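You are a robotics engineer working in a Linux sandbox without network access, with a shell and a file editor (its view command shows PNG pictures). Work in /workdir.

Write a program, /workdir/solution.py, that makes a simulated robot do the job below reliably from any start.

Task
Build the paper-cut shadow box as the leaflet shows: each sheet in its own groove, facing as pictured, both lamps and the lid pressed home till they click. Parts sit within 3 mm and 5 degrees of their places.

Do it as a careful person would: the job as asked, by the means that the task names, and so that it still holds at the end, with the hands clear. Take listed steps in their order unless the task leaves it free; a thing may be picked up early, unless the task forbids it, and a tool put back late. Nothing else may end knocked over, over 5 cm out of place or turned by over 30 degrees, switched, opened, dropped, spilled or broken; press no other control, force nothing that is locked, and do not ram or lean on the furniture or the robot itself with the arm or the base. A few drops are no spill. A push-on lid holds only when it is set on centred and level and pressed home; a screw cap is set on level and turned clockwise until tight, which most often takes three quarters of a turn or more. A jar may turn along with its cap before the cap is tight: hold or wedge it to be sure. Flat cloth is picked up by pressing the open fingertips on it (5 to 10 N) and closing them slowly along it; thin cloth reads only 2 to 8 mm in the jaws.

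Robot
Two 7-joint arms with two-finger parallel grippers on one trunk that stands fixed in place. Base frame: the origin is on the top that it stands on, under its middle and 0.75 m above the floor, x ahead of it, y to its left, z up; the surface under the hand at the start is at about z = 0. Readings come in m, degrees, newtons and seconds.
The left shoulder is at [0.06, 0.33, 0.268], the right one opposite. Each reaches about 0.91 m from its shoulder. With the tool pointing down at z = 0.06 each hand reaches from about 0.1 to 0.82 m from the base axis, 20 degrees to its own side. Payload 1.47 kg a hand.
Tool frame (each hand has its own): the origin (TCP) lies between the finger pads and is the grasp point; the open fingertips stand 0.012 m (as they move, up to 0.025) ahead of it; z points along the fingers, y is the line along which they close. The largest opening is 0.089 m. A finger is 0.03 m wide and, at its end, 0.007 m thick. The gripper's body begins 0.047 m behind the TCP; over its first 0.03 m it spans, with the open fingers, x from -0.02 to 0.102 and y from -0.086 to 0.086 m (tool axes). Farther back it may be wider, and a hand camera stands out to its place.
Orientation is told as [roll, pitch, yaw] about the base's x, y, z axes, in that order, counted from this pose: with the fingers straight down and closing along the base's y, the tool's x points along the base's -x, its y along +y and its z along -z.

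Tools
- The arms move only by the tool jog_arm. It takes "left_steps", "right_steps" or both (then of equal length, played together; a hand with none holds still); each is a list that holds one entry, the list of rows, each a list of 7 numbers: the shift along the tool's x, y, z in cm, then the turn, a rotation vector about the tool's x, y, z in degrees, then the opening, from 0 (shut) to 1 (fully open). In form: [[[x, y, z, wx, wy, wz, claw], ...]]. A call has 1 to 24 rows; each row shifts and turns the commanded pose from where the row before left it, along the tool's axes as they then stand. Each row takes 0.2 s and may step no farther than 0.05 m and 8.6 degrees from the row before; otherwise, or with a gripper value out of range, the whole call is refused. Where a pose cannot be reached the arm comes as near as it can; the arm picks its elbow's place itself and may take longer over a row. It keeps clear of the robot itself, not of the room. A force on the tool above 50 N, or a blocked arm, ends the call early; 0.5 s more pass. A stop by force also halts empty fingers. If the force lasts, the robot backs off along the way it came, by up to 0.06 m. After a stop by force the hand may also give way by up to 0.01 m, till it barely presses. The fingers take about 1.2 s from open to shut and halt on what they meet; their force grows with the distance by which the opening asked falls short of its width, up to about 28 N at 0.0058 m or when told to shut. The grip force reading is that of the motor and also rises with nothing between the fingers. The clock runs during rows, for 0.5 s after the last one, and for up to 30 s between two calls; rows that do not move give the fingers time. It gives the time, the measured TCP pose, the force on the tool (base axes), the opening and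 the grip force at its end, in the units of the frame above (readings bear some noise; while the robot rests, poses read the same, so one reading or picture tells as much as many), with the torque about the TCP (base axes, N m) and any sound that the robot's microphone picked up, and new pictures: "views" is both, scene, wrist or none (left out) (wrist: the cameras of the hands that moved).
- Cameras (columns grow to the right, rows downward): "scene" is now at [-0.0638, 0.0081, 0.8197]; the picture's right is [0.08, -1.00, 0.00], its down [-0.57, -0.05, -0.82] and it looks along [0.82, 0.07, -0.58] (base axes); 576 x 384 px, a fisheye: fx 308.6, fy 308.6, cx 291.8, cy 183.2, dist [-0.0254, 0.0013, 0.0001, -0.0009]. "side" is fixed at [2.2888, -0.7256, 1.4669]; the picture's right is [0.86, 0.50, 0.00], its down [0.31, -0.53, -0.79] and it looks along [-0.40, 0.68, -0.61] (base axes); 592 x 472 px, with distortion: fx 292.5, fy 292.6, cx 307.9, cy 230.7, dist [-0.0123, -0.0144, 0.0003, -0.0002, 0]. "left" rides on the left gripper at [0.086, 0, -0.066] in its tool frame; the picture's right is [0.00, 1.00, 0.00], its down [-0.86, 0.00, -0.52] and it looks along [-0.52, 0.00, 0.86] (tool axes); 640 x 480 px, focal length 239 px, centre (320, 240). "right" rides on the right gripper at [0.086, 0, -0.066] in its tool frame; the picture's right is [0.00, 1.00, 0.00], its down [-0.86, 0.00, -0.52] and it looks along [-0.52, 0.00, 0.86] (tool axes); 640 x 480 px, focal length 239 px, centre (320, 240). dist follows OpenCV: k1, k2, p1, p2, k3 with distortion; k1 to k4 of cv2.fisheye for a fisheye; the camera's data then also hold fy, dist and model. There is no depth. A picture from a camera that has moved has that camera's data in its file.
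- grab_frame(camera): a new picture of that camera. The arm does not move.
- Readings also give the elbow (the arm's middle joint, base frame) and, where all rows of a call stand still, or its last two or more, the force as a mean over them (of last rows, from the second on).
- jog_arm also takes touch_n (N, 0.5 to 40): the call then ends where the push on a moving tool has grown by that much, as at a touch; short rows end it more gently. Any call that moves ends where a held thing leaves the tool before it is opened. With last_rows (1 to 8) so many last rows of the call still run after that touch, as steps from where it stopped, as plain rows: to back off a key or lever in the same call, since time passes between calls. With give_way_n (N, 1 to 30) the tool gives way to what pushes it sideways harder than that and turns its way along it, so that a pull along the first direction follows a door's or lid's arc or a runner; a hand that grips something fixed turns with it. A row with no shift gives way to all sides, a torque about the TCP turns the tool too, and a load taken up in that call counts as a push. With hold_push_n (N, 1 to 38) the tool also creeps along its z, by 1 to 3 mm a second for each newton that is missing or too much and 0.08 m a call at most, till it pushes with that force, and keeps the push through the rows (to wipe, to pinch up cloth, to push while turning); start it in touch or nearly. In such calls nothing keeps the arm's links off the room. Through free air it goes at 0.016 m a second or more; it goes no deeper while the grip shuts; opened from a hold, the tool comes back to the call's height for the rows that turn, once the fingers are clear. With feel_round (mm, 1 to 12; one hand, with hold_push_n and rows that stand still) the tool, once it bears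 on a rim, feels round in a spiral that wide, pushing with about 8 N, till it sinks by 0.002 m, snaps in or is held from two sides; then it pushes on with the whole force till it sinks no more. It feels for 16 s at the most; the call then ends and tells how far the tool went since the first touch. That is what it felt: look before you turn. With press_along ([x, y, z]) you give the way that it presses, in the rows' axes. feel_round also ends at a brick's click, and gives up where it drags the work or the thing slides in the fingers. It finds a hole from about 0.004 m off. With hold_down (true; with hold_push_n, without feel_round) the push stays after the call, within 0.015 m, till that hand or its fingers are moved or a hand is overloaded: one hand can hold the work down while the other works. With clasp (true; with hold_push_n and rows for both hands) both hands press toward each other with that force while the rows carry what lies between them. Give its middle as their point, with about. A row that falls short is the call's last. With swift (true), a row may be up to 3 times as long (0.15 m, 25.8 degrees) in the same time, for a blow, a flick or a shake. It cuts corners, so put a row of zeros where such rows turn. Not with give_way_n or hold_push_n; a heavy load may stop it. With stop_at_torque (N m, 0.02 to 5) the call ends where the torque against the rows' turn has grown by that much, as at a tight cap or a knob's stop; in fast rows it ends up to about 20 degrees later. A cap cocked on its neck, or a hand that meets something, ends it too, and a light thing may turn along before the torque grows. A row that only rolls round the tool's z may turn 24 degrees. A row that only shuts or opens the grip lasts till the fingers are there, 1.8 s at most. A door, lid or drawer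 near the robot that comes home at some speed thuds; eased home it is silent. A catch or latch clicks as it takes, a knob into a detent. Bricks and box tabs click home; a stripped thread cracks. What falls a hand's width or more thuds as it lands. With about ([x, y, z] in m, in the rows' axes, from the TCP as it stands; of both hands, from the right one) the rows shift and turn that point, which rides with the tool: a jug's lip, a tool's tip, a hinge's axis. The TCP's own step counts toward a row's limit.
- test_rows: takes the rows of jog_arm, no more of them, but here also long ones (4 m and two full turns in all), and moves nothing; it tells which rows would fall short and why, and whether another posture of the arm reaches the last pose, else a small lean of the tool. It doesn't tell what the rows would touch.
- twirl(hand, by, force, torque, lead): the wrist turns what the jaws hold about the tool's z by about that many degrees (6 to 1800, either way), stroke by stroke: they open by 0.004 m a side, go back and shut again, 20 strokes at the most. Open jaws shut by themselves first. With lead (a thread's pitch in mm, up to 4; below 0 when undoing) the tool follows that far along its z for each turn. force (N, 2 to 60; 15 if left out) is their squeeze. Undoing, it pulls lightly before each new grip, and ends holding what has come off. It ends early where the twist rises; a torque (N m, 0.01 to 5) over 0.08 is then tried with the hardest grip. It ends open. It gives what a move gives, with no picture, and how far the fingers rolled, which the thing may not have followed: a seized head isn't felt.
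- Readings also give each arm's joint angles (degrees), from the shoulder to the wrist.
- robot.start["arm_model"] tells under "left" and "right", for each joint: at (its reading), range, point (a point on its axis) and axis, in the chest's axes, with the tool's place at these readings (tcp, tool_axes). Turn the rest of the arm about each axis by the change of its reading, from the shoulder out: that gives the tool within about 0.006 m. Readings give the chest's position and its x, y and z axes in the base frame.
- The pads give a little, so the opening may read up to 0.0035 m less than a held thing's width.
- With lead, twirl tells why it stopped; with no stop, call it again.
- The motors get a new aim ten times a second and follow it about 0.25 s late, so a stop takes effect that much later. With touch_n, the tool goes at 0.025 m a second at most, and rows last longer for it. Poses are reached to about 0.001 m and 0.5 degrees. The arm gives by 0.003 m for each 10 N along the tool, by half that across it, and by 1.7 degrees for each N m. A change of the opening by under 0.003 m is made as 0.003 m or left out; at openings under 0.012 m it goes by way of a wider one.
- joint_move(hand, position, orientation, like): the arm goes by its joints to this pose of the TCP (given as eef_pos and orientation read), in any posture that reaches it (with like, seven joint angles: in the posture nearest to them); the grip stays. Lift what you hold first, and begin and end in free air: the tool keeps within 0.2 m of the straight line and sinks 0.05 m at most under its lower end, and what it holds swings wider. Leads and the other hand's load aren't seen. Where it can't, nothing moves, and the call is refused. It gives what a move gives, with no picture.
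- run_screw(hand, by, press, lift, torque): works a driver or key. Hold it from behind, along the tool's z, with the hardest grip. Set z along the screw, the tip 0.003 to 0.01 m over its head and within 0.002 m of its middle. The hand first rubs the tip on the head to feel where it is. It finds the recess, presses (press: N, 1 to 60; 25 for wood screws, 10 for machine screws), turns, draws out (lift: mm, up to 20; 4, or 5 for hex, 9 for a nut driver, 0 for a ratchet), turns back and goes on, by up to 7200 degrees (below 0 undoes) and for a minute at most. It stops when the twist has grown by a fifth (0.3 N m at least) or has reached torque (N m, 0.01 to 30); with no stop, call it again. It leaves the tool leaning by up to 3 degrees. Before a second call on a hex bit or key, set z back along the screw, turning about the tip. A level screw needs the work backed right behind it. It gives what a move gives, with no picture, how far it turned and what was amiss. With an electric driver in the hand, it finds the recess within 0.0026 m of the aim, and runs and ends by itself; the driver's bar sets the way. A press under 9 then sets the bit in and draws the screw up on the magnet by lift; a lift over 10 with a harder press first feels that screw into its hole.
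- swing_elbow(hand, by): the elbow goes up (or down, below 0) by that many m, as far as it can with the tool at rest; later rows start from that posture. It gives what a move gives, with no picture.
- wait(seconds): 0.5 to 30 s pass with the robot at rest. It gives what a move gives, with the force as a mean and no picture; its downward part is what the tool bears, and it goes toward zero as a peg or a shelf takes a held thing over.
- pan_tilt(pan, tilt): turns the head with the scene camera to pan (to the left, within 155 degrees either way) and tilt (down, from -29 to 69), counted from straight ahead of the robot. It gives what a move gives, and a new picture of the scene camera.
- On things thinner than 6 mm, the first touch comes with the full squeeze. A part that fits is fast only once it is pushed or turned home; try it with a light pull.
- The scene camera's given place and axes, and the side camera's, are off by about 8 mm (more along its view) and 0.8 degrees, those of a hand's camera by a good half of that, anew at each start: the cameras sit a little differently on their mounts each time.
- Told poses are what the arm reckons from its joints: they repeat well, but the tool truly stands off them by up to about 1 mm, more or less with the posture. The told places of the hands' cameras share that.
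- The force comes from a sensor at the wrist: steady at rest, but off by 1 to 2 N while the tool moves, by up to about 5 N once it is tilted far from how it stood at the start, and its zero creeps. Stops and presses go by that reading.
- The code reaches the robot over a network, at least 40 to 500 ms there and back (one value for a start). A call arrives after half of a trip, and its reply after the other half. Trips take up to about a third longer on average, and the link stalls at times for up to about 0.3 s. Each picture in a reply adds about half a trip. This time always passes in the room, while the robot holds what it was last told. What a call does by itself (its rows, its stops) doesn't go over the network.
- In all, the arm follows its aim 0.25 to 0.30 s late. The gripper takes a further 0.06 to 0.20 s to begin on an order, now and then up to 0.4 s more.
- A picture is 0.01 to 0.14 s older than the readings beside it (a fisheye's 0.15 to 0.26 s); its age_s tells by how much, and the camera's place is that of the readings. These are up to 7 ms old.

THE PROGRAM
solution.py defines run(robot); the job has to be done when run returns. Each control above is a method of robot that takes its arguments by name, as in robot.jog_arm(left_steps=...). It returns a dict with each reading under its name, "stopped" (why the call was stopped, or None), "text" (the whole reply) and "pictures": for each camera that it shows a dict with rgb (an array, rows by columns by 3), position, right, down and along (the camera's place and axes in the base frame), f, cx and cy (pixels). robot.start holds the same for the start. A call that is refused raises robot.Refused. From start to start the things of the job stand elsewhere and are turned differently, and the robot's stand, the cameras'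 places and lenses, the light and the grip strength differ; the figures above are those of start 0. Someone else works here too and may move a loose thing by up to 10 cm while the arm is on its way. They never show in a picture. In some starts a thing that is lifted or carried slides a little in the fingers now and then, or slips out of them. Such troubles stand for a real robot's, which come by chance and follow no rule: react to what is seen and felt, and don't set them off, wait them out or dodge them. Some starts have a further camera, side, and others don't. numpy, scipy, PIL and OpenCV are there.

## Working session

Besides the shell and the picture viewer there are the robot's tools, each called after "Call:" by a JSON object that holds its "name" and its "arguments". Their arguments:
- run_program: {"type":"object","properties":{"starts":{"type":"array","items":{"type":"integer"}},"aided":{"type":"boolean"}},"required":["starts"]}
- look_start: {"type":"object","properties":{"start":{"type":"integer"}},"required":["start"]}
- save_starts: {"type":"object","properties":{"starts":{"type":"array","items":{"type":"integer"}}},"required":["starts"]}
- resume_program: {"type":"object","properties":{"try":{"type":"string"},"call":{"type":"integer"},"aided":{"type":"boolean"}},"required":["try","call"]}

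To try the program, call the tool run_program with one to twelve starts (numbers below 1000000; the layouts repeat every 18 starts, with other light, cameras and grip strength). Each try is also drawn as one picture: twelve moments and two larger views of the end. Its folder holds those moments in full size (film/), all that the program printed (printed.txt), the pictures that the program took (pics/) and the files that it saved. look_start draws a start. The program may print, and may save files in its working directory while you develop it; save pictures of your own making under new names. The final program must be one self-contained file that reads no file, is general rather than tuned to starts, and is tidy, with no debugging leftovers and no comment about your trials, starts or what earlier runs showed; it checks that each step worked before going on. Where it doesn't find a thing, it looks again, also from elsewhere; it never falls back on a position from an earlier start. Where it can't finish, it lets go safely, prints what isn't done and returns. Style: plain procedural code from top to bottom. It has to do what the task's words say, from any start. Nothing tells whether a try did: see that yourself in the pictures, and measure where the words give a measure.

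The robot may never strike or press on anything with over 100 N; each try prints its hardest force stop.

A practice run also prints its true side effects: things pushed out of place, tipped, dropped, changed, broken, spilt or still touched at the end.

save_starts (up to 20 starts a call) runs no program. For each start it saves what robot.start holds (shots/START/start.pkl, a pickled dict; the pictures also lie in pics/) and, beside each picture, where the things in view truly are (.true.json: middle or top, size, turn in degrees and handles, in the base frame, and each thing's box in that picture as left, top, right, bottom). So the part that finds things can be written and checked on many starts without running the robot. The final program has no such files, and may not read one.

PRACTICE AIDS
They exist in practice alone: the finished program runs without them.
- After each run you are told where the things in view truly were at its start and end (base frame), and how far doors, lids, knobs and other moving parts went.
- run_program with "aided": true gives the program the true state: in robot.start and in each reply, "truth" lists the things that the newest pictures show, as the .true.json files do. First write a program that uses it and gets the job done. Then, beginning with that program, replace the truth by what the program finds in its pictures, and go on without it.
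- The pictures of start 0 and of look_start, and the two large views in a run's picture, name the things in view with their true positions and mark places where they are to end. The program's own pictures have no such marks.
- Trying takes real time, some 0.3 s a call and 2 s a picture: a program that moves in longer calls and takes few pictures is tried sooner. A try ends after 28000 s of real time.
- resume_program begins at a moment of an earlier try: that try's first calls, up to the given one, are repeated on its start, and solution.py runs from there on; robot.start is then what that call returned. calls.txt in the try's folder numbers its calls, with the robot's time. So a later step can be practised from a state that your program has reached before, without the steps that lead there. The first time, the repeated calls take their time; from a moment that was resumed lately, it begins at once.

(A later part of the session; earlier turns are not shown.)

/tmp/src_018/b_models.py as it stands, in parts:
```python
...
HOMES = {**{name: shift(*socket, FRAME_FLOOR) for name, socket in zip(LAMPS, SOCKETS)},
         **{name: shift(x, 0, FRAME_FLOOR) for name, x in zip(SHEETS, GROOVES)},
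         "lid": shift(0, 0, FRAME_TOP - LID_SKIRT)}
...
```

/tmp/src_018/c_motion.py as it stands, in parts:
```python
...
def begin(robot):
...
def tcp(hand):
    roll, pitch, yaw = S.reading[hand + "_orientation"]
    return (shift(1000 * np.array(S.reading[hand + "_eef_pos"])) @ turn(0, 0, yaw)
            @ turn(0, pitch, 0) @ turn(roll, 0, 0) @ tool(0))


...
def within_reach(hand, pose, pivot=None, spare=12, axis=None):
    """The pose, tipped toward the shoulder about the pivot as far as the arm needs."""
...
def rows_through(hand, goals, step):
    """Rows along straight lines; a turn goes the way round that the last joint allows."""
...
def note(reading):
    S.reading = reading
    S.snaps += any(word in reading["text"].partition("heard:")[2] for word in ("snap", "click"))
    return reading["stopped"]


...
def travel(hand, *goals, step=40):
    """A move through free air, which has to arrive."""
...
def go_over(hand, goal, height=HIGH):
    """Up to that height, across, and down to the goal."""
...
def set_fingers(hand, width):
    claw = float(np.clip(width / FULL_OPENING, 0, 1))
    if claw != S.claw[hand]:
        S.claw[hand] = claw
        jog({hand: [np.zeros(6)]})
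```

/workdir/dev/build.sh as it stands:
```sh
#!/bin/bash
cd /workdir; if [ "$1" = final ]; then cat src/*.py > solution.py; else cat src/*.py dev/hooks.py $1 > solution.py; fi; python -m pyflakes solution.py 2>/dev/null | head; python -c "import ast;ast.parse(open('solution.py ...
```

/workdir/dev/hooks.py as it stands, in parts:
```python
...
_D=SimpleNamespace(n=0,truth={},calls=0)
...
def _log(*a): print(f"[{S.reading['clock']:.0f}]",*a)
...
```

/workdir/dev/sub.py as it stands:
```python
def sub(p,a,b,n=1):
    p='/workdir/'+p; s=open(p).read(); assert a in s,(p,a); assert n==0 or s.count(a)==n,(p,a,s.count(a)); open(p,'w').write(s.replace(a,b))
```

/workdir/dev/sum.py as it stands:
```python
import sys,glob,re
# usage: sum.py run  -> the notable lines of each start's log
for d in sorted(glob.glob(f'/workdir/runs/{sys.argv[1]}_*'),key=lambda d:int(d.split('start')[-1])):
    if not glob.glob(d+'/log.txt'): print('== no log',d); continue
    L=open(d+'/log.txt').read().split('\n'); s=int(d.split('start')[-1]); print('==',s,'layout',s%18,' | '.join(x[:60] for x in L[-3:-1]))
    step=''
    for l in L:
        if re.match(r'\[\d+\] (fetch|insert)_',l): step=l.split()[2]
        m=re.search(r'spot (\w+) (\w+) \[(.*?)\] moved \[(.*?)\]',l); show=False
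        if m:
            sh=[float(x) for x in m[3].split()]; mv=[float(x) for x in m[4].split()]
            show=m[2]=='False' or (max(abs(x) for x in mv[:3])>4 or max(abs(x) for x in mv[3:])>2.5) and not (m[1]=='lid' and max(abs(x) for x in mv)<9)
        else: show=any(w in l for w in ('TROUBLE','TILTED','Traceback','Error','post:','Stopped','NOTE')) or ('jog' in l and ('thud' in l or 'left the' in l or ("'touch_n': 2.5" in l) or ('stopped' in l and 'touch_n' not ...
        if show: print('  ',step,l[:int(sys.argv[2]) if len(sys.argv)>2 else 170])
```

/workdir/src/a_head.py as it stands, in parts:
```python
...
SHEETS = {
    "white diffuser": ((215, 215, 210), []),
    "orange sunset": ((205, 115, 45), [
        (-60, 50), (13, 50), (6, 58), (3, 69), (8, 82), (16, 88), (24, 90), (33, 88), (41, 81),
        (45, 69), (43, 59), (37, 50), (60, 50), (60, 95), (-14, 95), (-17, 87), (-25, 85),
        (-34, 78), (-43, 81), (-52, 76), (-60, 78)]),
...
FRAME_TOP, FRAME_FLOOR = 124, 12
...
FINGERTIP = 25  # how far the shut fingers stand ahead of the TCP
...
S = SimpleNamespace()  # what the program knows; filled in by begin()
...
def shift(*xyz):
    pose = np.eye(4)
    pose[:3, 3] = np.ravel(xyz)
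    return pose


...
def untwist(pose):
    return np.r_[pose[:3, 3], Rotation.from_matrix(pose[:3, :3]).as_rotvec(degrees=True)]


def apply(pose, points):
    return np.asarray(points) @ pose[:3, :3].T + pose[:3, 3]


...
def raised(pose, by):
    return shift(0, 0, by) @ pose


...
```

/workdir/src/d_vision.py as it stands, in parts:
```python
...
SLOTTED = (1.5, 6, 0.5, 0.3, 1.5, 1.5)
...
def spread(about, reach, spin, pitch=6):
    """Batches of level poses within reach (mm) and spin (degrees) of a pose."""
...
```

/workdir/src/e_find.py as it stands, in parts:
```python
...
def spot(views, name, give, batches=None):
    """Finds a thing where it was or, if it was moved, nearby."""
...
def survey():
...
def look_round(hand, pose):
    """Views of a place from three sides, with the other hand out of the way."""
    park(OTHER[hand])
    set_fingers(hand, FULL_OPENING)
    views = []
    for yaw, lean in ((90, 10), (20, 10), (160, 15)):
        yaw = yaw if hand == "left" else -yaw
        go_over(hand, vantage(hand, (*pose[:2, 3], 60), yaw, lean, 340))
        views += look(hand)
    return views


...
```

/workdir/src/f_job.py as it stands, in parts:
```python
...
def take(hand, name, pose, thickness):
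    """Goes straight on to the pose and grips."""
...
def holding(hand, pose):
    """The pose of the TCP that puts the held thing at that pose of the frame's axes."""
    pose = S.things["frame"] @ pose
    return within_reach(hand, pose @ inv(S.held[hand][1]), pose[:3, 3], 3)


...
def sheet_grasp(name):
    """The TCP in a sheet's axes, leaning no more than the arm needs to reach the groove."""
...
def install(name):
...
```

```bash
cd /workdir && python dev/sum.py 019 200; tail -30 runs/019_start63/log.txt | cut -c1-220; python - <<'E'
import cv2,numpy as np,glob
fs=sorted(glob.glob('/workdir/runs/019_start63/v*.png'))[-9:-5]
ims=[cv2.imread(f) for f in fs]; print(fs)
cv2.imwrite('/workdir/view/a.png',np.vstack([np.hstack(ims[:2]),np.hstack(ims[2:])]))
E
```

```text
== 1 layout 1 The shadow box is built. | rss 309 cpu 15
   purple [259]   jog r {} [ 600.9 -195.2  264.8] F [-0.1, -0.2, -0.7] T [0.09, -0.01, 0.0] op 0.0 ['stopped in row 5 (right hand): the held thing left the tool; the commanded pose is now the measured one']
   purple [259]   TROUBLE in fetch_sheet : the purple mountain is not where it was
   purple [279]   NOTE found purple mountain in frame axes [  78.  -240.8  -19.6   -1.4   -0.2   -0.1]
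   purple [292]   v37 spot purple True [84.] moved [ 4.7  5.3  0.2  1.1 -1.3  0. ] 0.1s
   purple [303]   v38 spot purple False [38. 30.] moved [ 0.  0.  0. -0. -0.  0.] 0.2s
   purple [303]   TROUBLE in insert_sheet : the purple mountain is not where it was
   purple [306]   v39 spot purple False [25. 30.] moved [-0.  0.  0. -0. -0.  0.] 0.2s
   purple [306]   TROUBLE in insert_sheet : the purple mountain is not where it was
   purple [309]   v40 spot purple False [38. 28.] moved [-0.  0.  0. -0. -0.  0.] 0.2s
   purple [309]   TROUBLE in insert_sheet : the purple mountain is not where it was
   purple [312]   v41 spot purple False [31. 28.] moved [-0.  0.  0.  0. -0.  0.] 0.2s
   purple [312]   TROUBLE in insert_sheet : the purple mountain is not where it was
   purple [315]   v42 spot purple True [82. 88.] moved [ 0.1 -3.1 19.7  0.3 -0.   0. ] 0.2s
== 2 layout 2 The shadow box is built. | rss 309 cpu 13
== 3 layout 3 The shadow box is built. | rss 309 cpu 13
   blue [315]   jog r {} [ 690.  -190.9  267.3] F [0.2, -0.2, 0.5] T [-0.03, 0.0, 0.01] op 0.0 ['stopped in row 5 (right hand): the held thing left the tool; the commanded pose is now the measured one']
   blue [315]   TROUBLE in fetch_sheet : the blue boat is not where it was
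   blue [336]   NOTE found blue boat in frame axes [ 125.8 -240.6    0.7   -0.1   -0.1   -0.1]
   black [387]   v44 spot black True [93. 91.] moved [  0.   -0.4 -12.7  -0.9  -0.1   0. ] 0.3s
== 12 layout 12 The shadow box is built. | rss 309 cpu 14
   first [127]   TROUBLE in insert_lamp : it does not come to rest over its place
   black [402]   v50 spot black True [72. 92.] moved [ 0.1  0.  -9.8  0.  -0.1  0.1] 0.0s
== 14 layout 14 The shadow box is built. | rss 309 cpu 13
== 35 layout 17 The shadow box is built. | rss 309 cpu 15
   white [174]   jog l {} [596.4  25.5 329.1] F [-0.3, -0.5, -0.1] T [0.08, -0.05, -0.01] op 0.0 ['left hand out of reach, approached as far as the arm can: row 11 (row 11: the arm is stretched; short by 0.002
   white [175]   jog l {} [596.1  26.1 328.8] F [-0.5, -0.4, -0.2] T [0.07, -0.09, -0.01] op 0.0 ['left hand out of reach, approached as far as the arm can: row 1 (row 1: the arm is stretched; short by 0.004 m
   white [176]   jog l {} [591.3  25.1 328.2] F [-0.5, -0.7, -0.2] T [0.11, -0.08, -0.02] op 0.0 ['left hand out of reach, approached as far as the arm can: row 2 (row 2: the arm is stretched; short by 0.003 m
   white [177]   jog l {} [585.   24.  326.7] F [-0.7, -0.7, -0.2] T [0.11, -0.1, -0.03] op 0.0 ['left hand out of reach, approached as far as the arm can: row 2 (row 2: the arm is stretched; short by 0.002 m 
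   white [177]   TROUBLE in fetch_sheet : the arm does not get there
   white [196]   NOTE found white diffuser in frame axes [-146.8 -239.     3.4    1.1   -0.    -0.1]
   purple [281]   v36 spot purple True [83. 92.] moved [ 0.2 -1.  -7.6 -0.1 -0.1  0. ] 0.0s
   blue [346]   TROUBLE in insert_sheet : it does not come to rest over its place
== 45 layout 9 The shadow box is built. | rss 309 cpu 13
   orange [224]   jog r {} [ 513.9 -200.3  247.7] F [-0.3, -0.4, 0.0] T [0.05, -0.04, -0.03] op 0.0 ['stopped in row 4 (right hand): the held thing left the tool; the commanded pose is now the measured one']
   orange [224]   TROUBLE in fetch_sheet : the orange sunset is not where it was
   orange [245]   NOTE found orange sunset in frame axes [ -11.  -240.3   -0.9   -0.7   -0.    -0.2]
   green [321]   v39 spot green True [83. 90.] moved [  0.4  -4.8 -11.7  -2.5  -0.1   0.1] 0.3s
== 63 layout 9 SystemExit: not found | rss 309 cpu 13
   green [297]   jog r {} [ 430.1 -204.7  265.9] F [0.2, 0.0, -0.3] T [0.04, 0.03, 0.01] op 0.0 ['stopped in row 5 (right hand): the held thing left the tool; the commanded pose is now the measured one']
   green [297]   TROUBLE in fetch_sheet : the green hill is not where it was
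   green [317]   NOTE found green hill in frame axes [-102.1 -242.8   -0.1    1.1    0.    -0.2]
   gold [424]   jog r {} [574.6 -59.  264.1] F [0.4, -0.6, 0.6] T [0.07, 0.05, 0.0] op 0.0 ['heard: thud', 'stopped in row 4 (right hand): the held thing left the tool; the commanded pose is now the measured 
   gold [424]   TROUBLE in insert_sheet : the gold pane is not where it was
   gold [444]   TROUBLE in find_again : the gold pane is not where it was
   gold [444] post: tcp [479.7 370.  329.6] [512.1 -71.5 313.2] {}
   gold [481]   TILTED gold-edged pane [0.58, -0.162, 0.087] 93.0 20 [0.011, 0.163]
   gold Traceback (most recent call last):
   gold     try: _fa(hand,name); _log('  NOTE found',name,'in frame axes',untwist(inv(S.things['frame'])@S.things[name]))
   gold Traceback (most recent call last):
[444] post: tcp [479.7 370.  329.6] [512.1 -71.5 313.2] {}
[481]   TILTED gold-edged pane [0.58, -0.162, 0.087] 93.0 20 [0.011, 0.163]
Traceback (most recent call last):
  File "solution.py", line 1179, in find_again
    try: _fa(hand,name); _log('  NOTE found',name,'in frame axes',untwist(inv(S.things['frame'])@S.things[name]))
         ~~~^^^^^^^^^^^
  File "solution.py", line 1137, in g
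    try: return f(*a,**k)
                ~^^^^^^^^
  File "solution.py", line 837, in find_again
    raise Lost(name)
<run_path>.Lost: the gold pane is not where it was

During handling of the above exception, another exception occurred:

Traceback (most recent call last):
  File "solution.py", line 1167, in run
    try: _run(robot)
         ~~~~^^^^^^^
  File "solution.py", line 1091, in run
    install(name)
    ~~~~~~~^^^^^^
  File "solution.py", line 1070, in install
    find_again(hand, missing)
    ~~~~~~~~~~^^^^^^^^^^^^^^^
  File "solution.py", line 1181, in find_again
    _postmortem(); raise SystemExit('not found')
                   ^^^^^^^^^^^^^^^^^^^^^^^^^^^^^
SystemExit: not found
rss 309 cpu 13
['/workdir/runs/019_start63/v050r.png', '/workdir/runs/019_start63/v051r.png', '/workdir/runs/019_start63/v052r.png', '/workdir/runs/019_start63/v053l.png']
```

View /workdir/view/a.png

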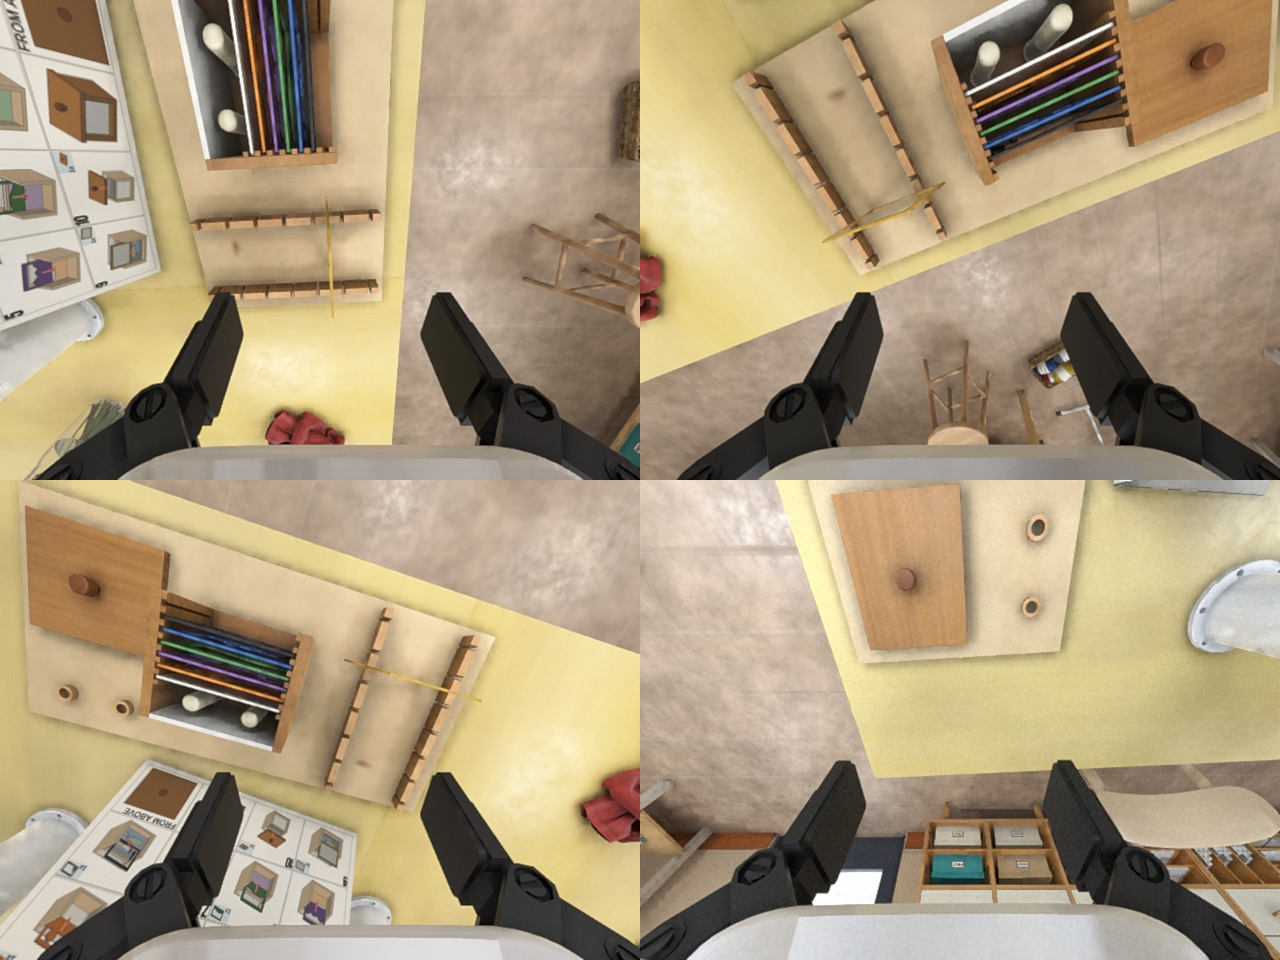

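```bash
cd /workdir && grep -A12 "insert_lamp first" runs/019_start12/log.txt | grep -v " jog" | cut -c1-150 | head -14; grep -B9 "does not come to rest" runs/019_start35/log.txt | cut -c1-150 | grep "rel home"; grep -B3 "row 11" runs/019_start35/log.txt | cut -c1-250; python - <<'E'
import sys; sys.path.insert(0,'dev')
from sub import sub
sub('src/e_find.py','''    """Views of a place from three sides, with the other hand out of the way."""''','''    """Views of a place from four sides, with the other hand out of the way."""''')
sub('src/e_find.py','''((90, 10), (20, 10), (160, 15)):''','''((90, 50), (90, -10), (0, 45), (0, -20)):''')
E
cat > dev/x_drop.py <<'E'

def _drop(name,rng):
    """Carries the held sheet along its usual way and opens the fingers on the way."""
    hand='right'; home=HOMES[name]; a=S.aim[hand]
    goals=[holding(hand, shift(0,-220,FRAME_TOP)@home), holding(hand, raised(home,FRAME_TOP-FRAME_FLOOR+8))]
    rows=rows_through(hand,goals,40); k=int(rng.integers(0,len(rows))); rows+= [np.zeros(6)]*4
    steps=[[*map(float,r),0.0 if i<k else 0.15] for i,r in enumerate(rows)]
    note(S.robot.jog_arm(right_steps=[steps[:k+4][:24]])); S.claw[hand]=.15; S.aim[hand]=tcp(hand)
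    S.things[name]=tcp(hand)@S.held[hand][1]; del S.held[hand]
    _log('NOTE dropped',name,k,len(rows)-4,untwist(inv(S.things['frame'])@S.things[name]))
def _fetch_only(name):
    hand, grasp = "right", sheet_grasp(name)
    set_fingers(hand, 20)
    go_over(hand, within_reach(hand, raised(S.things[name] @ shift(-35, 0, 0) @ grasp, 55)), 220)
    spot(look(hand), name, SLOTTED, spread(S.things[name], 20, 0, 3))
    tip = apply(S.things[name] @ grasp, (0, 0, FINGERTIP))
    pose = within_reach(hand, S.things[name] @ grasp, tip, 6, S.things[name][:3, 1])
    travel(hand, within_reach(hand, raised(pose, 30), spare=3))
    take(hand, name, pose, 2.6)
    travel(hand, within_reach(hand, raised(pose, 35), spare=3), within_reach(hand, raised(pose, FRAME_TOP + 12)))
def _run(robot):
    import json
    begin(robot); rng=np.random.default_rng(int(robot.start['pictures']['left']['rgb'].sum())); survey(); out=[]
    first=int(rng.integers(0,5))
    for i,name in enumerate(SHEETS):
        if i<first or i>first and rng.random()<.3: install(name); continue
        _fetch_only(name); _drop(name,rng); n0=_D.n; tr={}
        global look
        l0=look
        def look(*h):
            v=l0(*h)
            for t in S.reading.get('truth') or []: tr[t['name']]=t
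            return v
        look_round('right',S.things[name]); look=l0
        t=[t for n,t in tr.items() if n.startswith(name.split()[0])]
        out.append({'name':name,'views':[n0+1,_D.n],'truth':t,'all':tr}); json.dump(out,open('drops.json','w'))
        _log('NOTE',[(x['centre'],x['yaw'],x['tilt'],x['foot_top_z']) for x in t])
        del S.things[name]
E
dev/build.sh dev/x_drop.py
```

```text
[107] insert_lamp first lamp
[114]   v16 spot frame True [94. 80.] moved [ 0.6  0.7  0.   0.2 -0.1 -0.2] 0.0s
[114]   v16 spot first True [84. 83.] moved [ 0.8  0.  -0.5 -0.  -0.9  0. ] 0.0s
[114]   rel home [  1.1   0.3 124.   -0.   -0.2   0.1] frame [560.2  51.4  11.3   0.1  -0.    3.3]
[121]   v17 spot frame True [91.] moved [-0.3 -0.4  0.1 -0.1  0.   0. ] 0.0s
[121]   rel home [ 1.   0.  19.9  0.  -0.2  0.1] frame [560.   51.1  11.5   0.   -0.    3.3]
[123]   v18 spot frame True [89.] moved [ 0.   0.   0.1  0.  -0.   0. ] 0.0s
[123]   rel home [ 1.1  0.1 19.7  0.  -0.2  0.1] frame [560.   51.1  11.6   0.   -0.    3.3]
[125]   v19 spot frame True [91.] moved [ 0.  -0.2 -0.1 -0.   0.   0. ] 0.0s
[125]   rel home [ 0.7 -0.8 19.7  0.1 -0.2  0.1] frame [560.   50.9  11.5   0.   -0.    3.3]
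[127]   v20 spot frame True [91.] moved [-0. -0. -0. -0. -0. -0.] 0.0s
[127]   rel home [ 0.7 -0.8 19.6  0.1 -0.2  0.1] frame [560.   50.9  11.5   0.   -0.    3.3]
[127]   TROUBLE in insert_lamp : it does not come to rest over its place
--
[342]   rel home [ -0.5   0.9 120.4   0.3   0.1  -0.1] frame [659.2   0.6  11.6  -0.   -0.    2.9]
[344]   rel home [ -0.5   0.9 120.4   0.3   0.1  -0.1] frame [659.2   0.7  11.6  -0.   -0.1   2.9]
[346]   rel home [ -0.5   0.9 120.4   0.3   0.1  -0.1] frame [659.3   0.6  11.6  -0.   -0.1   3. ]
[162]   jog l {'hold_push_n': 12, 'give_way_n': 2} [616.8  32.5 147. ] F [-0.7, 0.1, 11.9] T [0.09, 0.07, 0.0] op 0.0 []
[164]   jog l {'hold_push_n': 18, 'give_way_n': 2} [615.6  33.1 145.8] F [-1.1, 0.4, 18.1] T [0.1, 0.11, 0.0] op 0.0 ['heard: snap']
[166] fetch_sheet white diffuser
[174]   jog l {} [596.4  25.5 329.1] F [-0.3, -0.5, -0.1] T [0.08, -0.05, -0.01] op 0.0 ['left hand out of reach, approached as far as the arm can: row 11 (row 11: the arm is stretched; short by 0.002 m and 3.0 degrees)']
1223 solution.py
```

Call:
{"name": "run_program", "arguments": {"starts": [0,2,4,6,7,8,10,14], "aided": true}}

```text
start 0: the program ran to its end; ended at 303 s after 158 calls; force stops 2, the hardest at 59 N; side effects: bouquet tipped; flower jar tipped; spilled 206 ml or g; spilled 11 ml, which were soaked up; bouquet was pushed out of place; flower jar was pushed out of place; picture: runs/020_start0/film.png
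truly, at the start (base frame, m): grooved frame middle [0.61, 0.051, 0.074], turned 93.0 degrees; gold-edged pane middle [0.659, -0.187, 0.067], turned 93.0 degrees; black fir cutout middle [0.569, -0.192, 0.067], turned 93.0 degrees; blue boat cutout middle [0.749, -0.182, 0.067], turned 93.0 degrees; green hill cutout middle [0.524, -0.195, 0.067], turned 93.0 degrees; purple mountain cutout middle [0.704, -0.184, 0.067], turned 93.0 degrees; orange sunset cutout middle [0.614, -0.19, 0.067], turned 93.0 degrees; white diffuser middle [0.479, -0.197, 0.067], turned 93.0 degrees; battery lamp middle [0.479, 0.233, 0.061], turned 93.0 degrees; battery lamp middle [0.474, 0.323, 0.061], turned 93.0 degrees; oak lid middle [0.614, 0.305, 0.031], turned 162.0 degrees; leaflet middle [0.288, 0.101, 0.133], turned 97.0 degrees
truly, at the end (base frame, m): grooved frame middle [0.61, 0.051, 0.074], turned 93.0 degrees; gold-edged pane middle [0.661, -0.187, 0.067], turned 93.0 degrees; black fir cutout middle [0.567, -0.192, 0.067], turned 93.0 degrees; blue boat cutout middle [0.749, -0.182, 0.067], turned 93.0 degrees; green hill cutout middle [0.447, -0.284, 0.231], turned 145.0 degrees; purple mountain cutout middle [0.617, -0.109, 0.084], turned 78.0 degrees; orange sunset cutout middle [0.598, -0.112, 0.1], turned 143.0 degrees; white diffuser middle [0.571, 0.043, 0.137], turned 54.0 degrees; battery lamp middle [0.479, 0.233, 0.061], turned 93.0 degrees; battery lamp middle [0.474, 0.323, 0.061], turned 93.0 degrees; oak lid middle [0.614, 0.305, 0.031], turned 162.0 degrees; tied bouquet middle [0.353, -0.5, 0.142], turned 124.0 degrees; glass jar middle [0.248, -0.576, 0.069], turned 122.0 degrees
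<run_path>.Trouble: the green hill would not go in

start 2: the program ran to its end; ended at 409 s after 192 calls; force stops 0; side effects: none; picture: runs/020_start2/film.png
truly, at the start (base frame, m): grooved frame middle [0.61, 0.001, 0.074], turned 93.0 degrees; gold-edged pane middle [0.659, -0.237, 0.067], turned 93.0 degrees; black fir cutout middle [0.569, -0.242, 0.067], turned 93.0 degrees; blue boat cutout middle [0.749, -0.232, 0.067], turned 93.0 degrees; green hill cutout middle [0.524, -0.245, 0.067], turned 93.0 degrees; purple mountain cutout middle [0.704, -0.234, 0.067], turned 93.0 degrees; orange sunset cutout middle [0.614, -0.239, 0.067], turned 93.0 degrees; white diffuser middle [0.479, -0.247, 0.067], turned 93.0 degrees; battery lamp middle [0.479, 0.184, 0.061], turned 93.0 degrees; battery lamp middle [0.474, 0.273, 0.061], turned 93.0 degrees; oak lid middle [0.686, 0.222, 0.031], turned 100.0 degrees; tied bouquet middle [0.137, -0.672, 0.221], turned 90.0 degrees; leaflet middle [0.264, 0.016, 0.133], turned 92.0 degrees; glass jar middle [0.153, -0.665, 0.079], turned 90.0 degrees
truly, at the end (base frame, m): grooved frame middle [0.61, 0.001, 0.074], turned 93.0 degrees; gold-edged pane middle [0.661, -0.237, 0.067], turned 93.0 degrees; black fir cutout middle [0.653, 0.013, 0.096], turned 3.0 degrees; blue boat cutout middle [0.642, 0.002, 0.079], turned 93.0 degrees; green hill cutout middle [0.629, 0.003, 0.079], turned 93.0 degrees; purple mountain cutout middle [0.649, -0.155, 0.091], turned 87.0 degrees; orange sunset cutout middle [0.632, -0.233, 0.074], turned 87.0 degrees; white diffuser middle [0.589, 0.0, 0.079], turned 93.0 degrees; battery lamp middle [0.479, 0.184, 0.061], turned 93.0 degrees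; battery lamp middle [0.474, 0.273, 0.061], turned 93.0 degrees; oak lid middle [0.686, 0.222, 0.031], turned 100.0 degrees; shadow box board middle [0.6, 0.0, 0.021], turned 93.0 degrees; leaflet middle [0.264, 0.016, 0.133], turned 92.0 degrees
KeyError: 'orange sunset'

start 4: the program ran to its end; ended at 297 s after 166 calls; force stops 0; side effects: none; picture: runs/020_start4/film.png
truly, at the start (base frame, m): grooved frame middle [0.56, 0.051, 0.074], turned 93.0 degrees; gold-edged pane middle [0.609, -0.187, 0.067], turned 93.0 degrees; black fir cutout middle [0.519, -0.192, 0.067], turned 93.0 degrees; blue boat cutout middle [0.699, -0.182, 0.067], turned 93.0 degrees; green hill cutout middle [0.474, -0.195, 0.067], turned 93.0 degrees; purple mountain cutout middle [0.654, -0.184, 0.067], turned 93.0 degrees; orange sunset cutout middle [0.564, -0.19, 0.067], turned 93.0 degrees; white diffuser middle [0.429, -0.197, 0.067], turned 93.0 degrees; battery lamp middle [0.429, 0.233, 0.061], turned 93.0 degrees; battery lamp middle [0.424, 0.323, 0.061], turned 93.0 degrees; oak lid middle [0.596, 0.288, 0.031], turned 93.0 degrees; leaflet middle [0.22, -0.043, 0.133], turned 89.0 degrees; shadow box board middle [0.55, 0.05, 0.021], turned 93.0 degrees
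truly, at the end (base frame, m): grooved frame middle [0.559, 0.051, 0.074], turned 93.0 degrees; gold-edged pane middle [0.611, -0.19, 0.067], turned 93.0 degrees; black fir cutout middle [0.599, -0.169, 0.085], turned 87.0 degrees; blue boat cutout middle [0.652, -0.167, 0.067], turned 92.0 degrees; green hill cutout middle [0.607, -0.226, 0.092], turned -81.0 degrees; purple mountain cutout middle [0.565, 0.051, 0.079], turned 93.0 degrees; orange sunset cutout middle [0.553, 0.05, 0.079], turned 93.0 degrees; white diffuser middle [0.54, 0.049, 0.079], turned 93.0 degrees; battery lamp middle [0.429, 0.233, 0.061], turned 93.0 degrees; battery lamp middle [0.424, 0.323, 0.061], turned 93.0 degrees; oak lid middle [0.596, 0.288, 0.031], turned 93.0 degrees; shadow box board middle [0.55, 0.05, 0.021], turned 93.0 degrees; leaflet middle [0.22, -0.043, 0.133], turned 89.0 degrees
<run_path>.Lost: the gold pane is not where it was

start 6: the program ran to its end; ended at 323 s after 187 calls; force stops 0; side effects: none; picture: runs/020_start6/film.png
truly, at the start (base frame, m): grooved frame middle [0.61, 0.001, 0.074], turned 93.0 degrees; gold-edged pane middle [0.659, -0.237, 0.067], turned 93.0 degrees; black fir cutout middle [0.569, -0.242, 0.067], turned 93.0 degrees; blue boat cutout middle [0.749, -0.232, 0.067], turned 93.0 degrees; green hill cutout middle [0.524, -0.245, 0.067], turned 93.0 degrees; purple mountain cutout middle [0.704, -0.234, 0.067], turned 93.0 degrees; orange sunset cutout middle [0.614, -0.24, 0.067], turned 93.0 degrees; white diffuser middle [0.479, -0.247, 0.067], turned 93.0 degrees; battery lamp middle [0.479, 0.183, 0.061], turned 93.0 degrees; battery lamp middle [0.474, 0.273, 0.061], turned 93.0 degrees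; oak lid middle [0.691, 0.292, 0.03], turned 88.0 degrees; leaflet middle [0.268, 0.073, 0.133], turned 88.0 degrees; shadow box board middle [0.6, 0.0, 0.021], turned 93.0 degrees
truly, at the end (base frame, m): grooved frame middle [0.61, 0.001, 0.074], turned 93.0 degrees; gold-edged pane middle [0.661, -0.237, 0.067], turned 93.0 degrees; black fir cutout middle [0.654, 0.012, 0.096], turned -2.0 degrees; blue boat cutout middle [0.644, -0.233, 0.08], turned 87.0 degrees; green hill cutout middle [0.629, 0.002, 0.079], turned 93.0 degrees; purple mountain cutout middle [0.616, 0.001, 0.079], turned 93.0 degrees; orange sunset cutout middle [0.603, 0.0, 0.079], turned 93.0 degrees; white diffuser middle [0.59, 0.0, 0.079], turned 93.0 degrees; battery lamp middle [0.479, 0.183, 0.061], turned 93.0 degrees; battery lamp middle [0.474, 0.273, 0.061], turned 93.0 degrees; oak lid middle [0.691, 0.292, 0.03], turned 88.0 degrees; shadow box board middle [0.6, 0.0, 0.021], turned 93.0 degrees; leaflet middle [0.268, 0.073, 0.133], turned 88.0 degrees
KeyError: 'blue boat'

start 7: the program ran to its end; ended at 319 s after 183 calls; force stops 0; side effects: cut boat is still touched; picture: runs/020_start7/film.png
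truly, at the start (base frame, m): grooved frame middle [0.61, -0.049, 0.074], turned 93.0 degrees; gold-edged pane middle [0.659, -0.287, 0.067], turned 93.0 degrees; black fir cutout middle [0.569, -0.292, 0.067], turned 93.0 degrees; blue boat cutout middle [0.749, -0.282, 0.067], turned 93.0 degrees; green hill cutout middle [0.524, -0.295, 0.067], turned 93.0 degrees; purple mountain cutout middle [0.704, -0.284, 0.067], turned 93.0 degrees; orange sunset cutout middle [0.614, -0.289, 0.067], turned 93.0 degrees; white diffuser middle [0.479, -0.297, 0.067], turned 93.0 degrees; battery lamp middle [0.479, 0.134, 0.061], turned 93.0 degrees; battery lamp middle [0.474, 0.223, 0.061], turned 93.0 degrees; oak lid middle [0.623, 0.168, 0.031], turned -6.0 degrees; tied bouquet middle [0.137, -0.722, 0.221], turned 90.0 degrees; glass jar middle [0.153, -0.715, 0.079], turned 90.0 degrees; leaflet middle [0.279, -0.051, 0.133], turned 94.0 degrees
truly, at the end (base frame, m): grooved frame middle [0.609, -0.049, 0.074], turned 93.0 degrees; gold-edged pane middle [0.659, -0.287, 0.067], turned 93.0 degrees; black fir cutout middle [0.569, -0.292, 0.067], turned 93.0 degrees; blue boat cutout middle [0.641, -0.047, 0.181], turned 93.0 degrees; green hill cutout middle [0.629, -0.051, 0.153], turned 94.0 degrees; purple mountain cutout middle [0.615, -0.05, 0.079], turned 93.0 degrees; orange sunset cutout middle [0.602, -0.05, 0.079], turned 93.0 degrees; white diffuser middle [0.589, -0.051, 0.079], turned 93.0 degrees; battery lamp middle [0.479, 0.134, 0.061], turned 93.0 degrees; battery lamp middle [0.474, 0.223, 0.061], turned 93.0 degrees; oak lid middle [0.623, 0.168, 0.031], turned -6.0 degrees; shadow box board middle [0.6, -0.05, 0.021], turned 93.0 degrees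; leaflet middle [0.279, -0.051, 0.133], turned 94.0 degrees
<run_path>.Trouble: the blue boat would not go in

start 8: the program ran to its end; ended at 271 s after 153 calls; force stops 0; side effects: cut hill is still touched; picture: runs/020_start8/film.png
truly, at the start (base frame, m): grooved frame middle [0.56, 0.001, 0.074], turned 93.0 degrees; gold-edged pane middle [0.609, -0.237, 0.067], turned 93.0 degrees; black fir cutout middle [0.519, -0.242, 0.067], turned 93.0 degrees; blue boat cutout middle [0.699, -0.232, 0.067], turned 93.0 degrees; green hill cutout middle [0.474, -0.245, 0.067], turned 93.0 degrees; purple mountain cutout middle [0.654, -0.234, 0.067], turned 93.0 degrees; orange sunset cutout middle [0.564, -0.239, 0.067], turned 93.0 degrees; white diffuser middle [0.429, -0.247, 0.067], turned 93.0 degrees; battery lamp middle [0.429, 0.184, 0.061], turned 93.0 degrees; battery lamp middle [0.424, 0.273, 0.061], turned 93.0 degrees; oak lid middle [0.626, 0.226, 0.031], turned 11.0 degrees; tied bouquet middle [0.087, -0.672, 0.221], turned 90.0 degrees; leaflet middle [0.228, 0.034, 0.133], turned 86.0 degrees; glass jar middle [0.103, -0.665, 0.079], turned 90.0 degrees; shadow box board middle [0.55, 0.0, 0.021], turned 93.0 degrees
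truly, at the end (base frame, m): grooved frame middle [0.56, 0.001, 0.074], turned 93.0 degrees; gold-edged pane middle [0.609, -0.237, 0.067], turned 93.0 degrees; black fir cutout middle [0.52, -0.242, 0.067], turned 94.0 degrees; blue boat cutout middle [0.6, -0.131, 0.185], turned 94.0 degrees; green hill cutout middle [0.508, -0.232, 0.116], turned 87.0 degrees; purple mountain cutout middle [0.564, -0.228, 0.064], turned 93.0 degrees; orange sunset cutout middle [0.553, 0.0, 0.079], turned 93.0 degrees; white diffuser middle [0.54, -0.001, 0.079], turned 93.0 degrees; battery lamp middle [0.429, 0.184, 0.061], turned 93.0 degrees; battery lamp middle [0.424, 0.273, 0.061], turned 93.0 degrees; oak lid middle [0.626, 0.226, 0.031], turned 11.0 degrees; shadow box board middle [0.55, 0.0, 0.021], turned 93.0 degrees; leaflet middle [0.228, 0.034, 0.133], turned 86.0 degrees
<run_path>.Trouble: the fingers met something on the way to it

start 10: the program ran to its end; ended at 344 s after 194 calls; force stops 0; side effects: none; picture: runs/020_start10/film.png
truly, at the start (base frame, m): grooved frame middle [0.56, 0.051, 0.074], turned 93.0 degrees; gold-edged pane middle [0.609, -0.187, 0.067], turned 93.0 degrees; black fir cutout middle [0.519, -0.192, 0.067], turned 93.0 degrees; blue boat cutout middle [0.699, -0.182, 0.067], turned 93.0 degrees; green hill cutout middle [0.474, -0.195, 0.067], turned 93.0 degrees; purple mountain cutout middle [0.654, -0.184, 0.067], turned 93.0 degrees; orange sunset cutout middle [0.564, -0.189, 0.067], turned 93.0 degrees; white diffuser middle [0.429, -0.197, 0.067], turned 93.0 degrees; battery lamp middle [0.429, 0.234, 0.061], turned 93.0 degrees; battery lamp middle [0.424, 0.323, 0.061], turned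 93.0 degrees; oak lid middle [0.614, 0.257, 0.031], turned 20.0 degrees; red t-shirt middle [0.582, -0.719, 0.032], its own corners (two of the hem, then the upper outer ends) [[0.66, -0.709, 0.001], [0.589, -0.722, 0.001], [0.527, -0.623, 0.001], [0.641, -0.792, 0.001]], the middle of its top edge [0.497, -0.701, 0.005], 20% lying open; tied bouquet middle [0.087, -0.622, 0.221], turned 90.0 degrees; leaflet middle [0.207, -0.002, 0.133], turned 97.0 degrees; glass jar middle [0.103, -0.615, 0.079], turned 90.0 degrees; bead spoon middle [0.441, -0.998, 0.007], turned -178.0 degrees
truly, at the end (base frame, m): grooved frame middle [0.56, 0.051, 0.074], turned 93.0 degrees; gold-edged pane middle [0.611, -0.187, 0.067], turned 93.0 degrees; black fir cutout middle [0.595, -0.186, 0.094], turned 69.0 degrees; blue boat cutout middle [0.671, -0.167, 0.043], turned 88.0 degrees; green hill cutout middle [0.597, -0.222, 0.087], turned -75.0 degrees; purple mountain cutout middle [0.656, -0.381, 0.001], turned -170.0 degrees; orange sunset cutout middle [0.559, -0.147, 0.067], turned 88.0 degrees; white diffuser middle [0.54, 0.05, 0.079], turned 93.0 degrees; battery lamp middle [0.429, 0.234, 0.061], turned 93.0 degrees; battery lamp middle [0.424, 0.323, 0.061], turned 93.0 degrees; oak lid middle [0.614, 0.257, 0.031], turned 20.0 degrees; shadow box board middle [0.55, 0.05, 0.021], turned 93.0 degrees; leaflet middle [0.207, -0.002, 0.133], turned 97.0 degrees
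<run_path>.Lost: the gold pane is not where it was

start 14: the program ran to its end; ended at 303 s after 174 calls; force stops 0; side effects: none; picture: runs/020_start14/film.png
truly, at the start (base frame, m): grooved frame middle [0.51, -0.049, 0.074], turned 93.0 degrees; gold-edged pane middle [0.559, -0.287, 0.067], turned 93.0 degrees; black fir cutout middle [0.469, -0.292, 0.067], turned 93.0 degrees; blue boat cutout middle [0.649, -0.282, 0.067], turned 93.0 degrees; green hill cutout middle [0.424, -0.295, 0.067], turned 93.0 degrees; purple mountain cutout middle [0.604, -0.284, 0.067], turned 93.0 degrees; orange sunset cutout middle [0.514, -0.29, 0.067], turned 93.0 degrees; white diffuser middle [0.379, -0.297, 0.067], turned 93.0 degrees; battery lamp middle [0.379, 0.133, 0.061], turned 93.0 degrees; battery lamp middle [0.374, 0.223, 0.061], turned 93.0 degrees; oak lid middle [0.579, 0.191, 0.031], turned -47.0 degrees; leaflet middle [0.186, 0.041, 0.133], turned 97.0 degrees; shadow box board middle [0.5, -0.05, 0.021], turned 93.0 degrees
truly, at the end (base frame, m): grooved frame middle [0.51, -0.049, 0.074], turned 93.0 degrees; gold-edged pane middle [0.561, -0.287, 0.067], turned 93.0 degrees; black fir cutout middle [0.529, -0.293, 0.084], turned 48.0 degrees; blue boat cutout middle [0.533, -0.284, 0.074], turned 86.0 degrees; green hill cutout middle [0.557, -0.182, 0.064], turned 29.0 degrees; purple mountain cutout middle [0.516, -0.048, 0.079], turned 94.0 degrees; orange sunset cutout middle [0.503, -0.049, 0.079], turned 93.0 degrees; white diffuser middle [0.49, -0.051, 0.079], turned 93.0 degrees; battery lamp middle [0.379, 0.133, 0.061], turned 93.0 degrees; battery lamp middle [0.374, 0.223, 0.061], turned 93.0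 degrees; oak lid middle [0.579, 0.191, 0.031], turned -47.0 degrees; shadow box board middle [0.5, -0.05, 0.021], turned 93.0 degrees
<run_path>.Lost: the gold pane is not where it was
```

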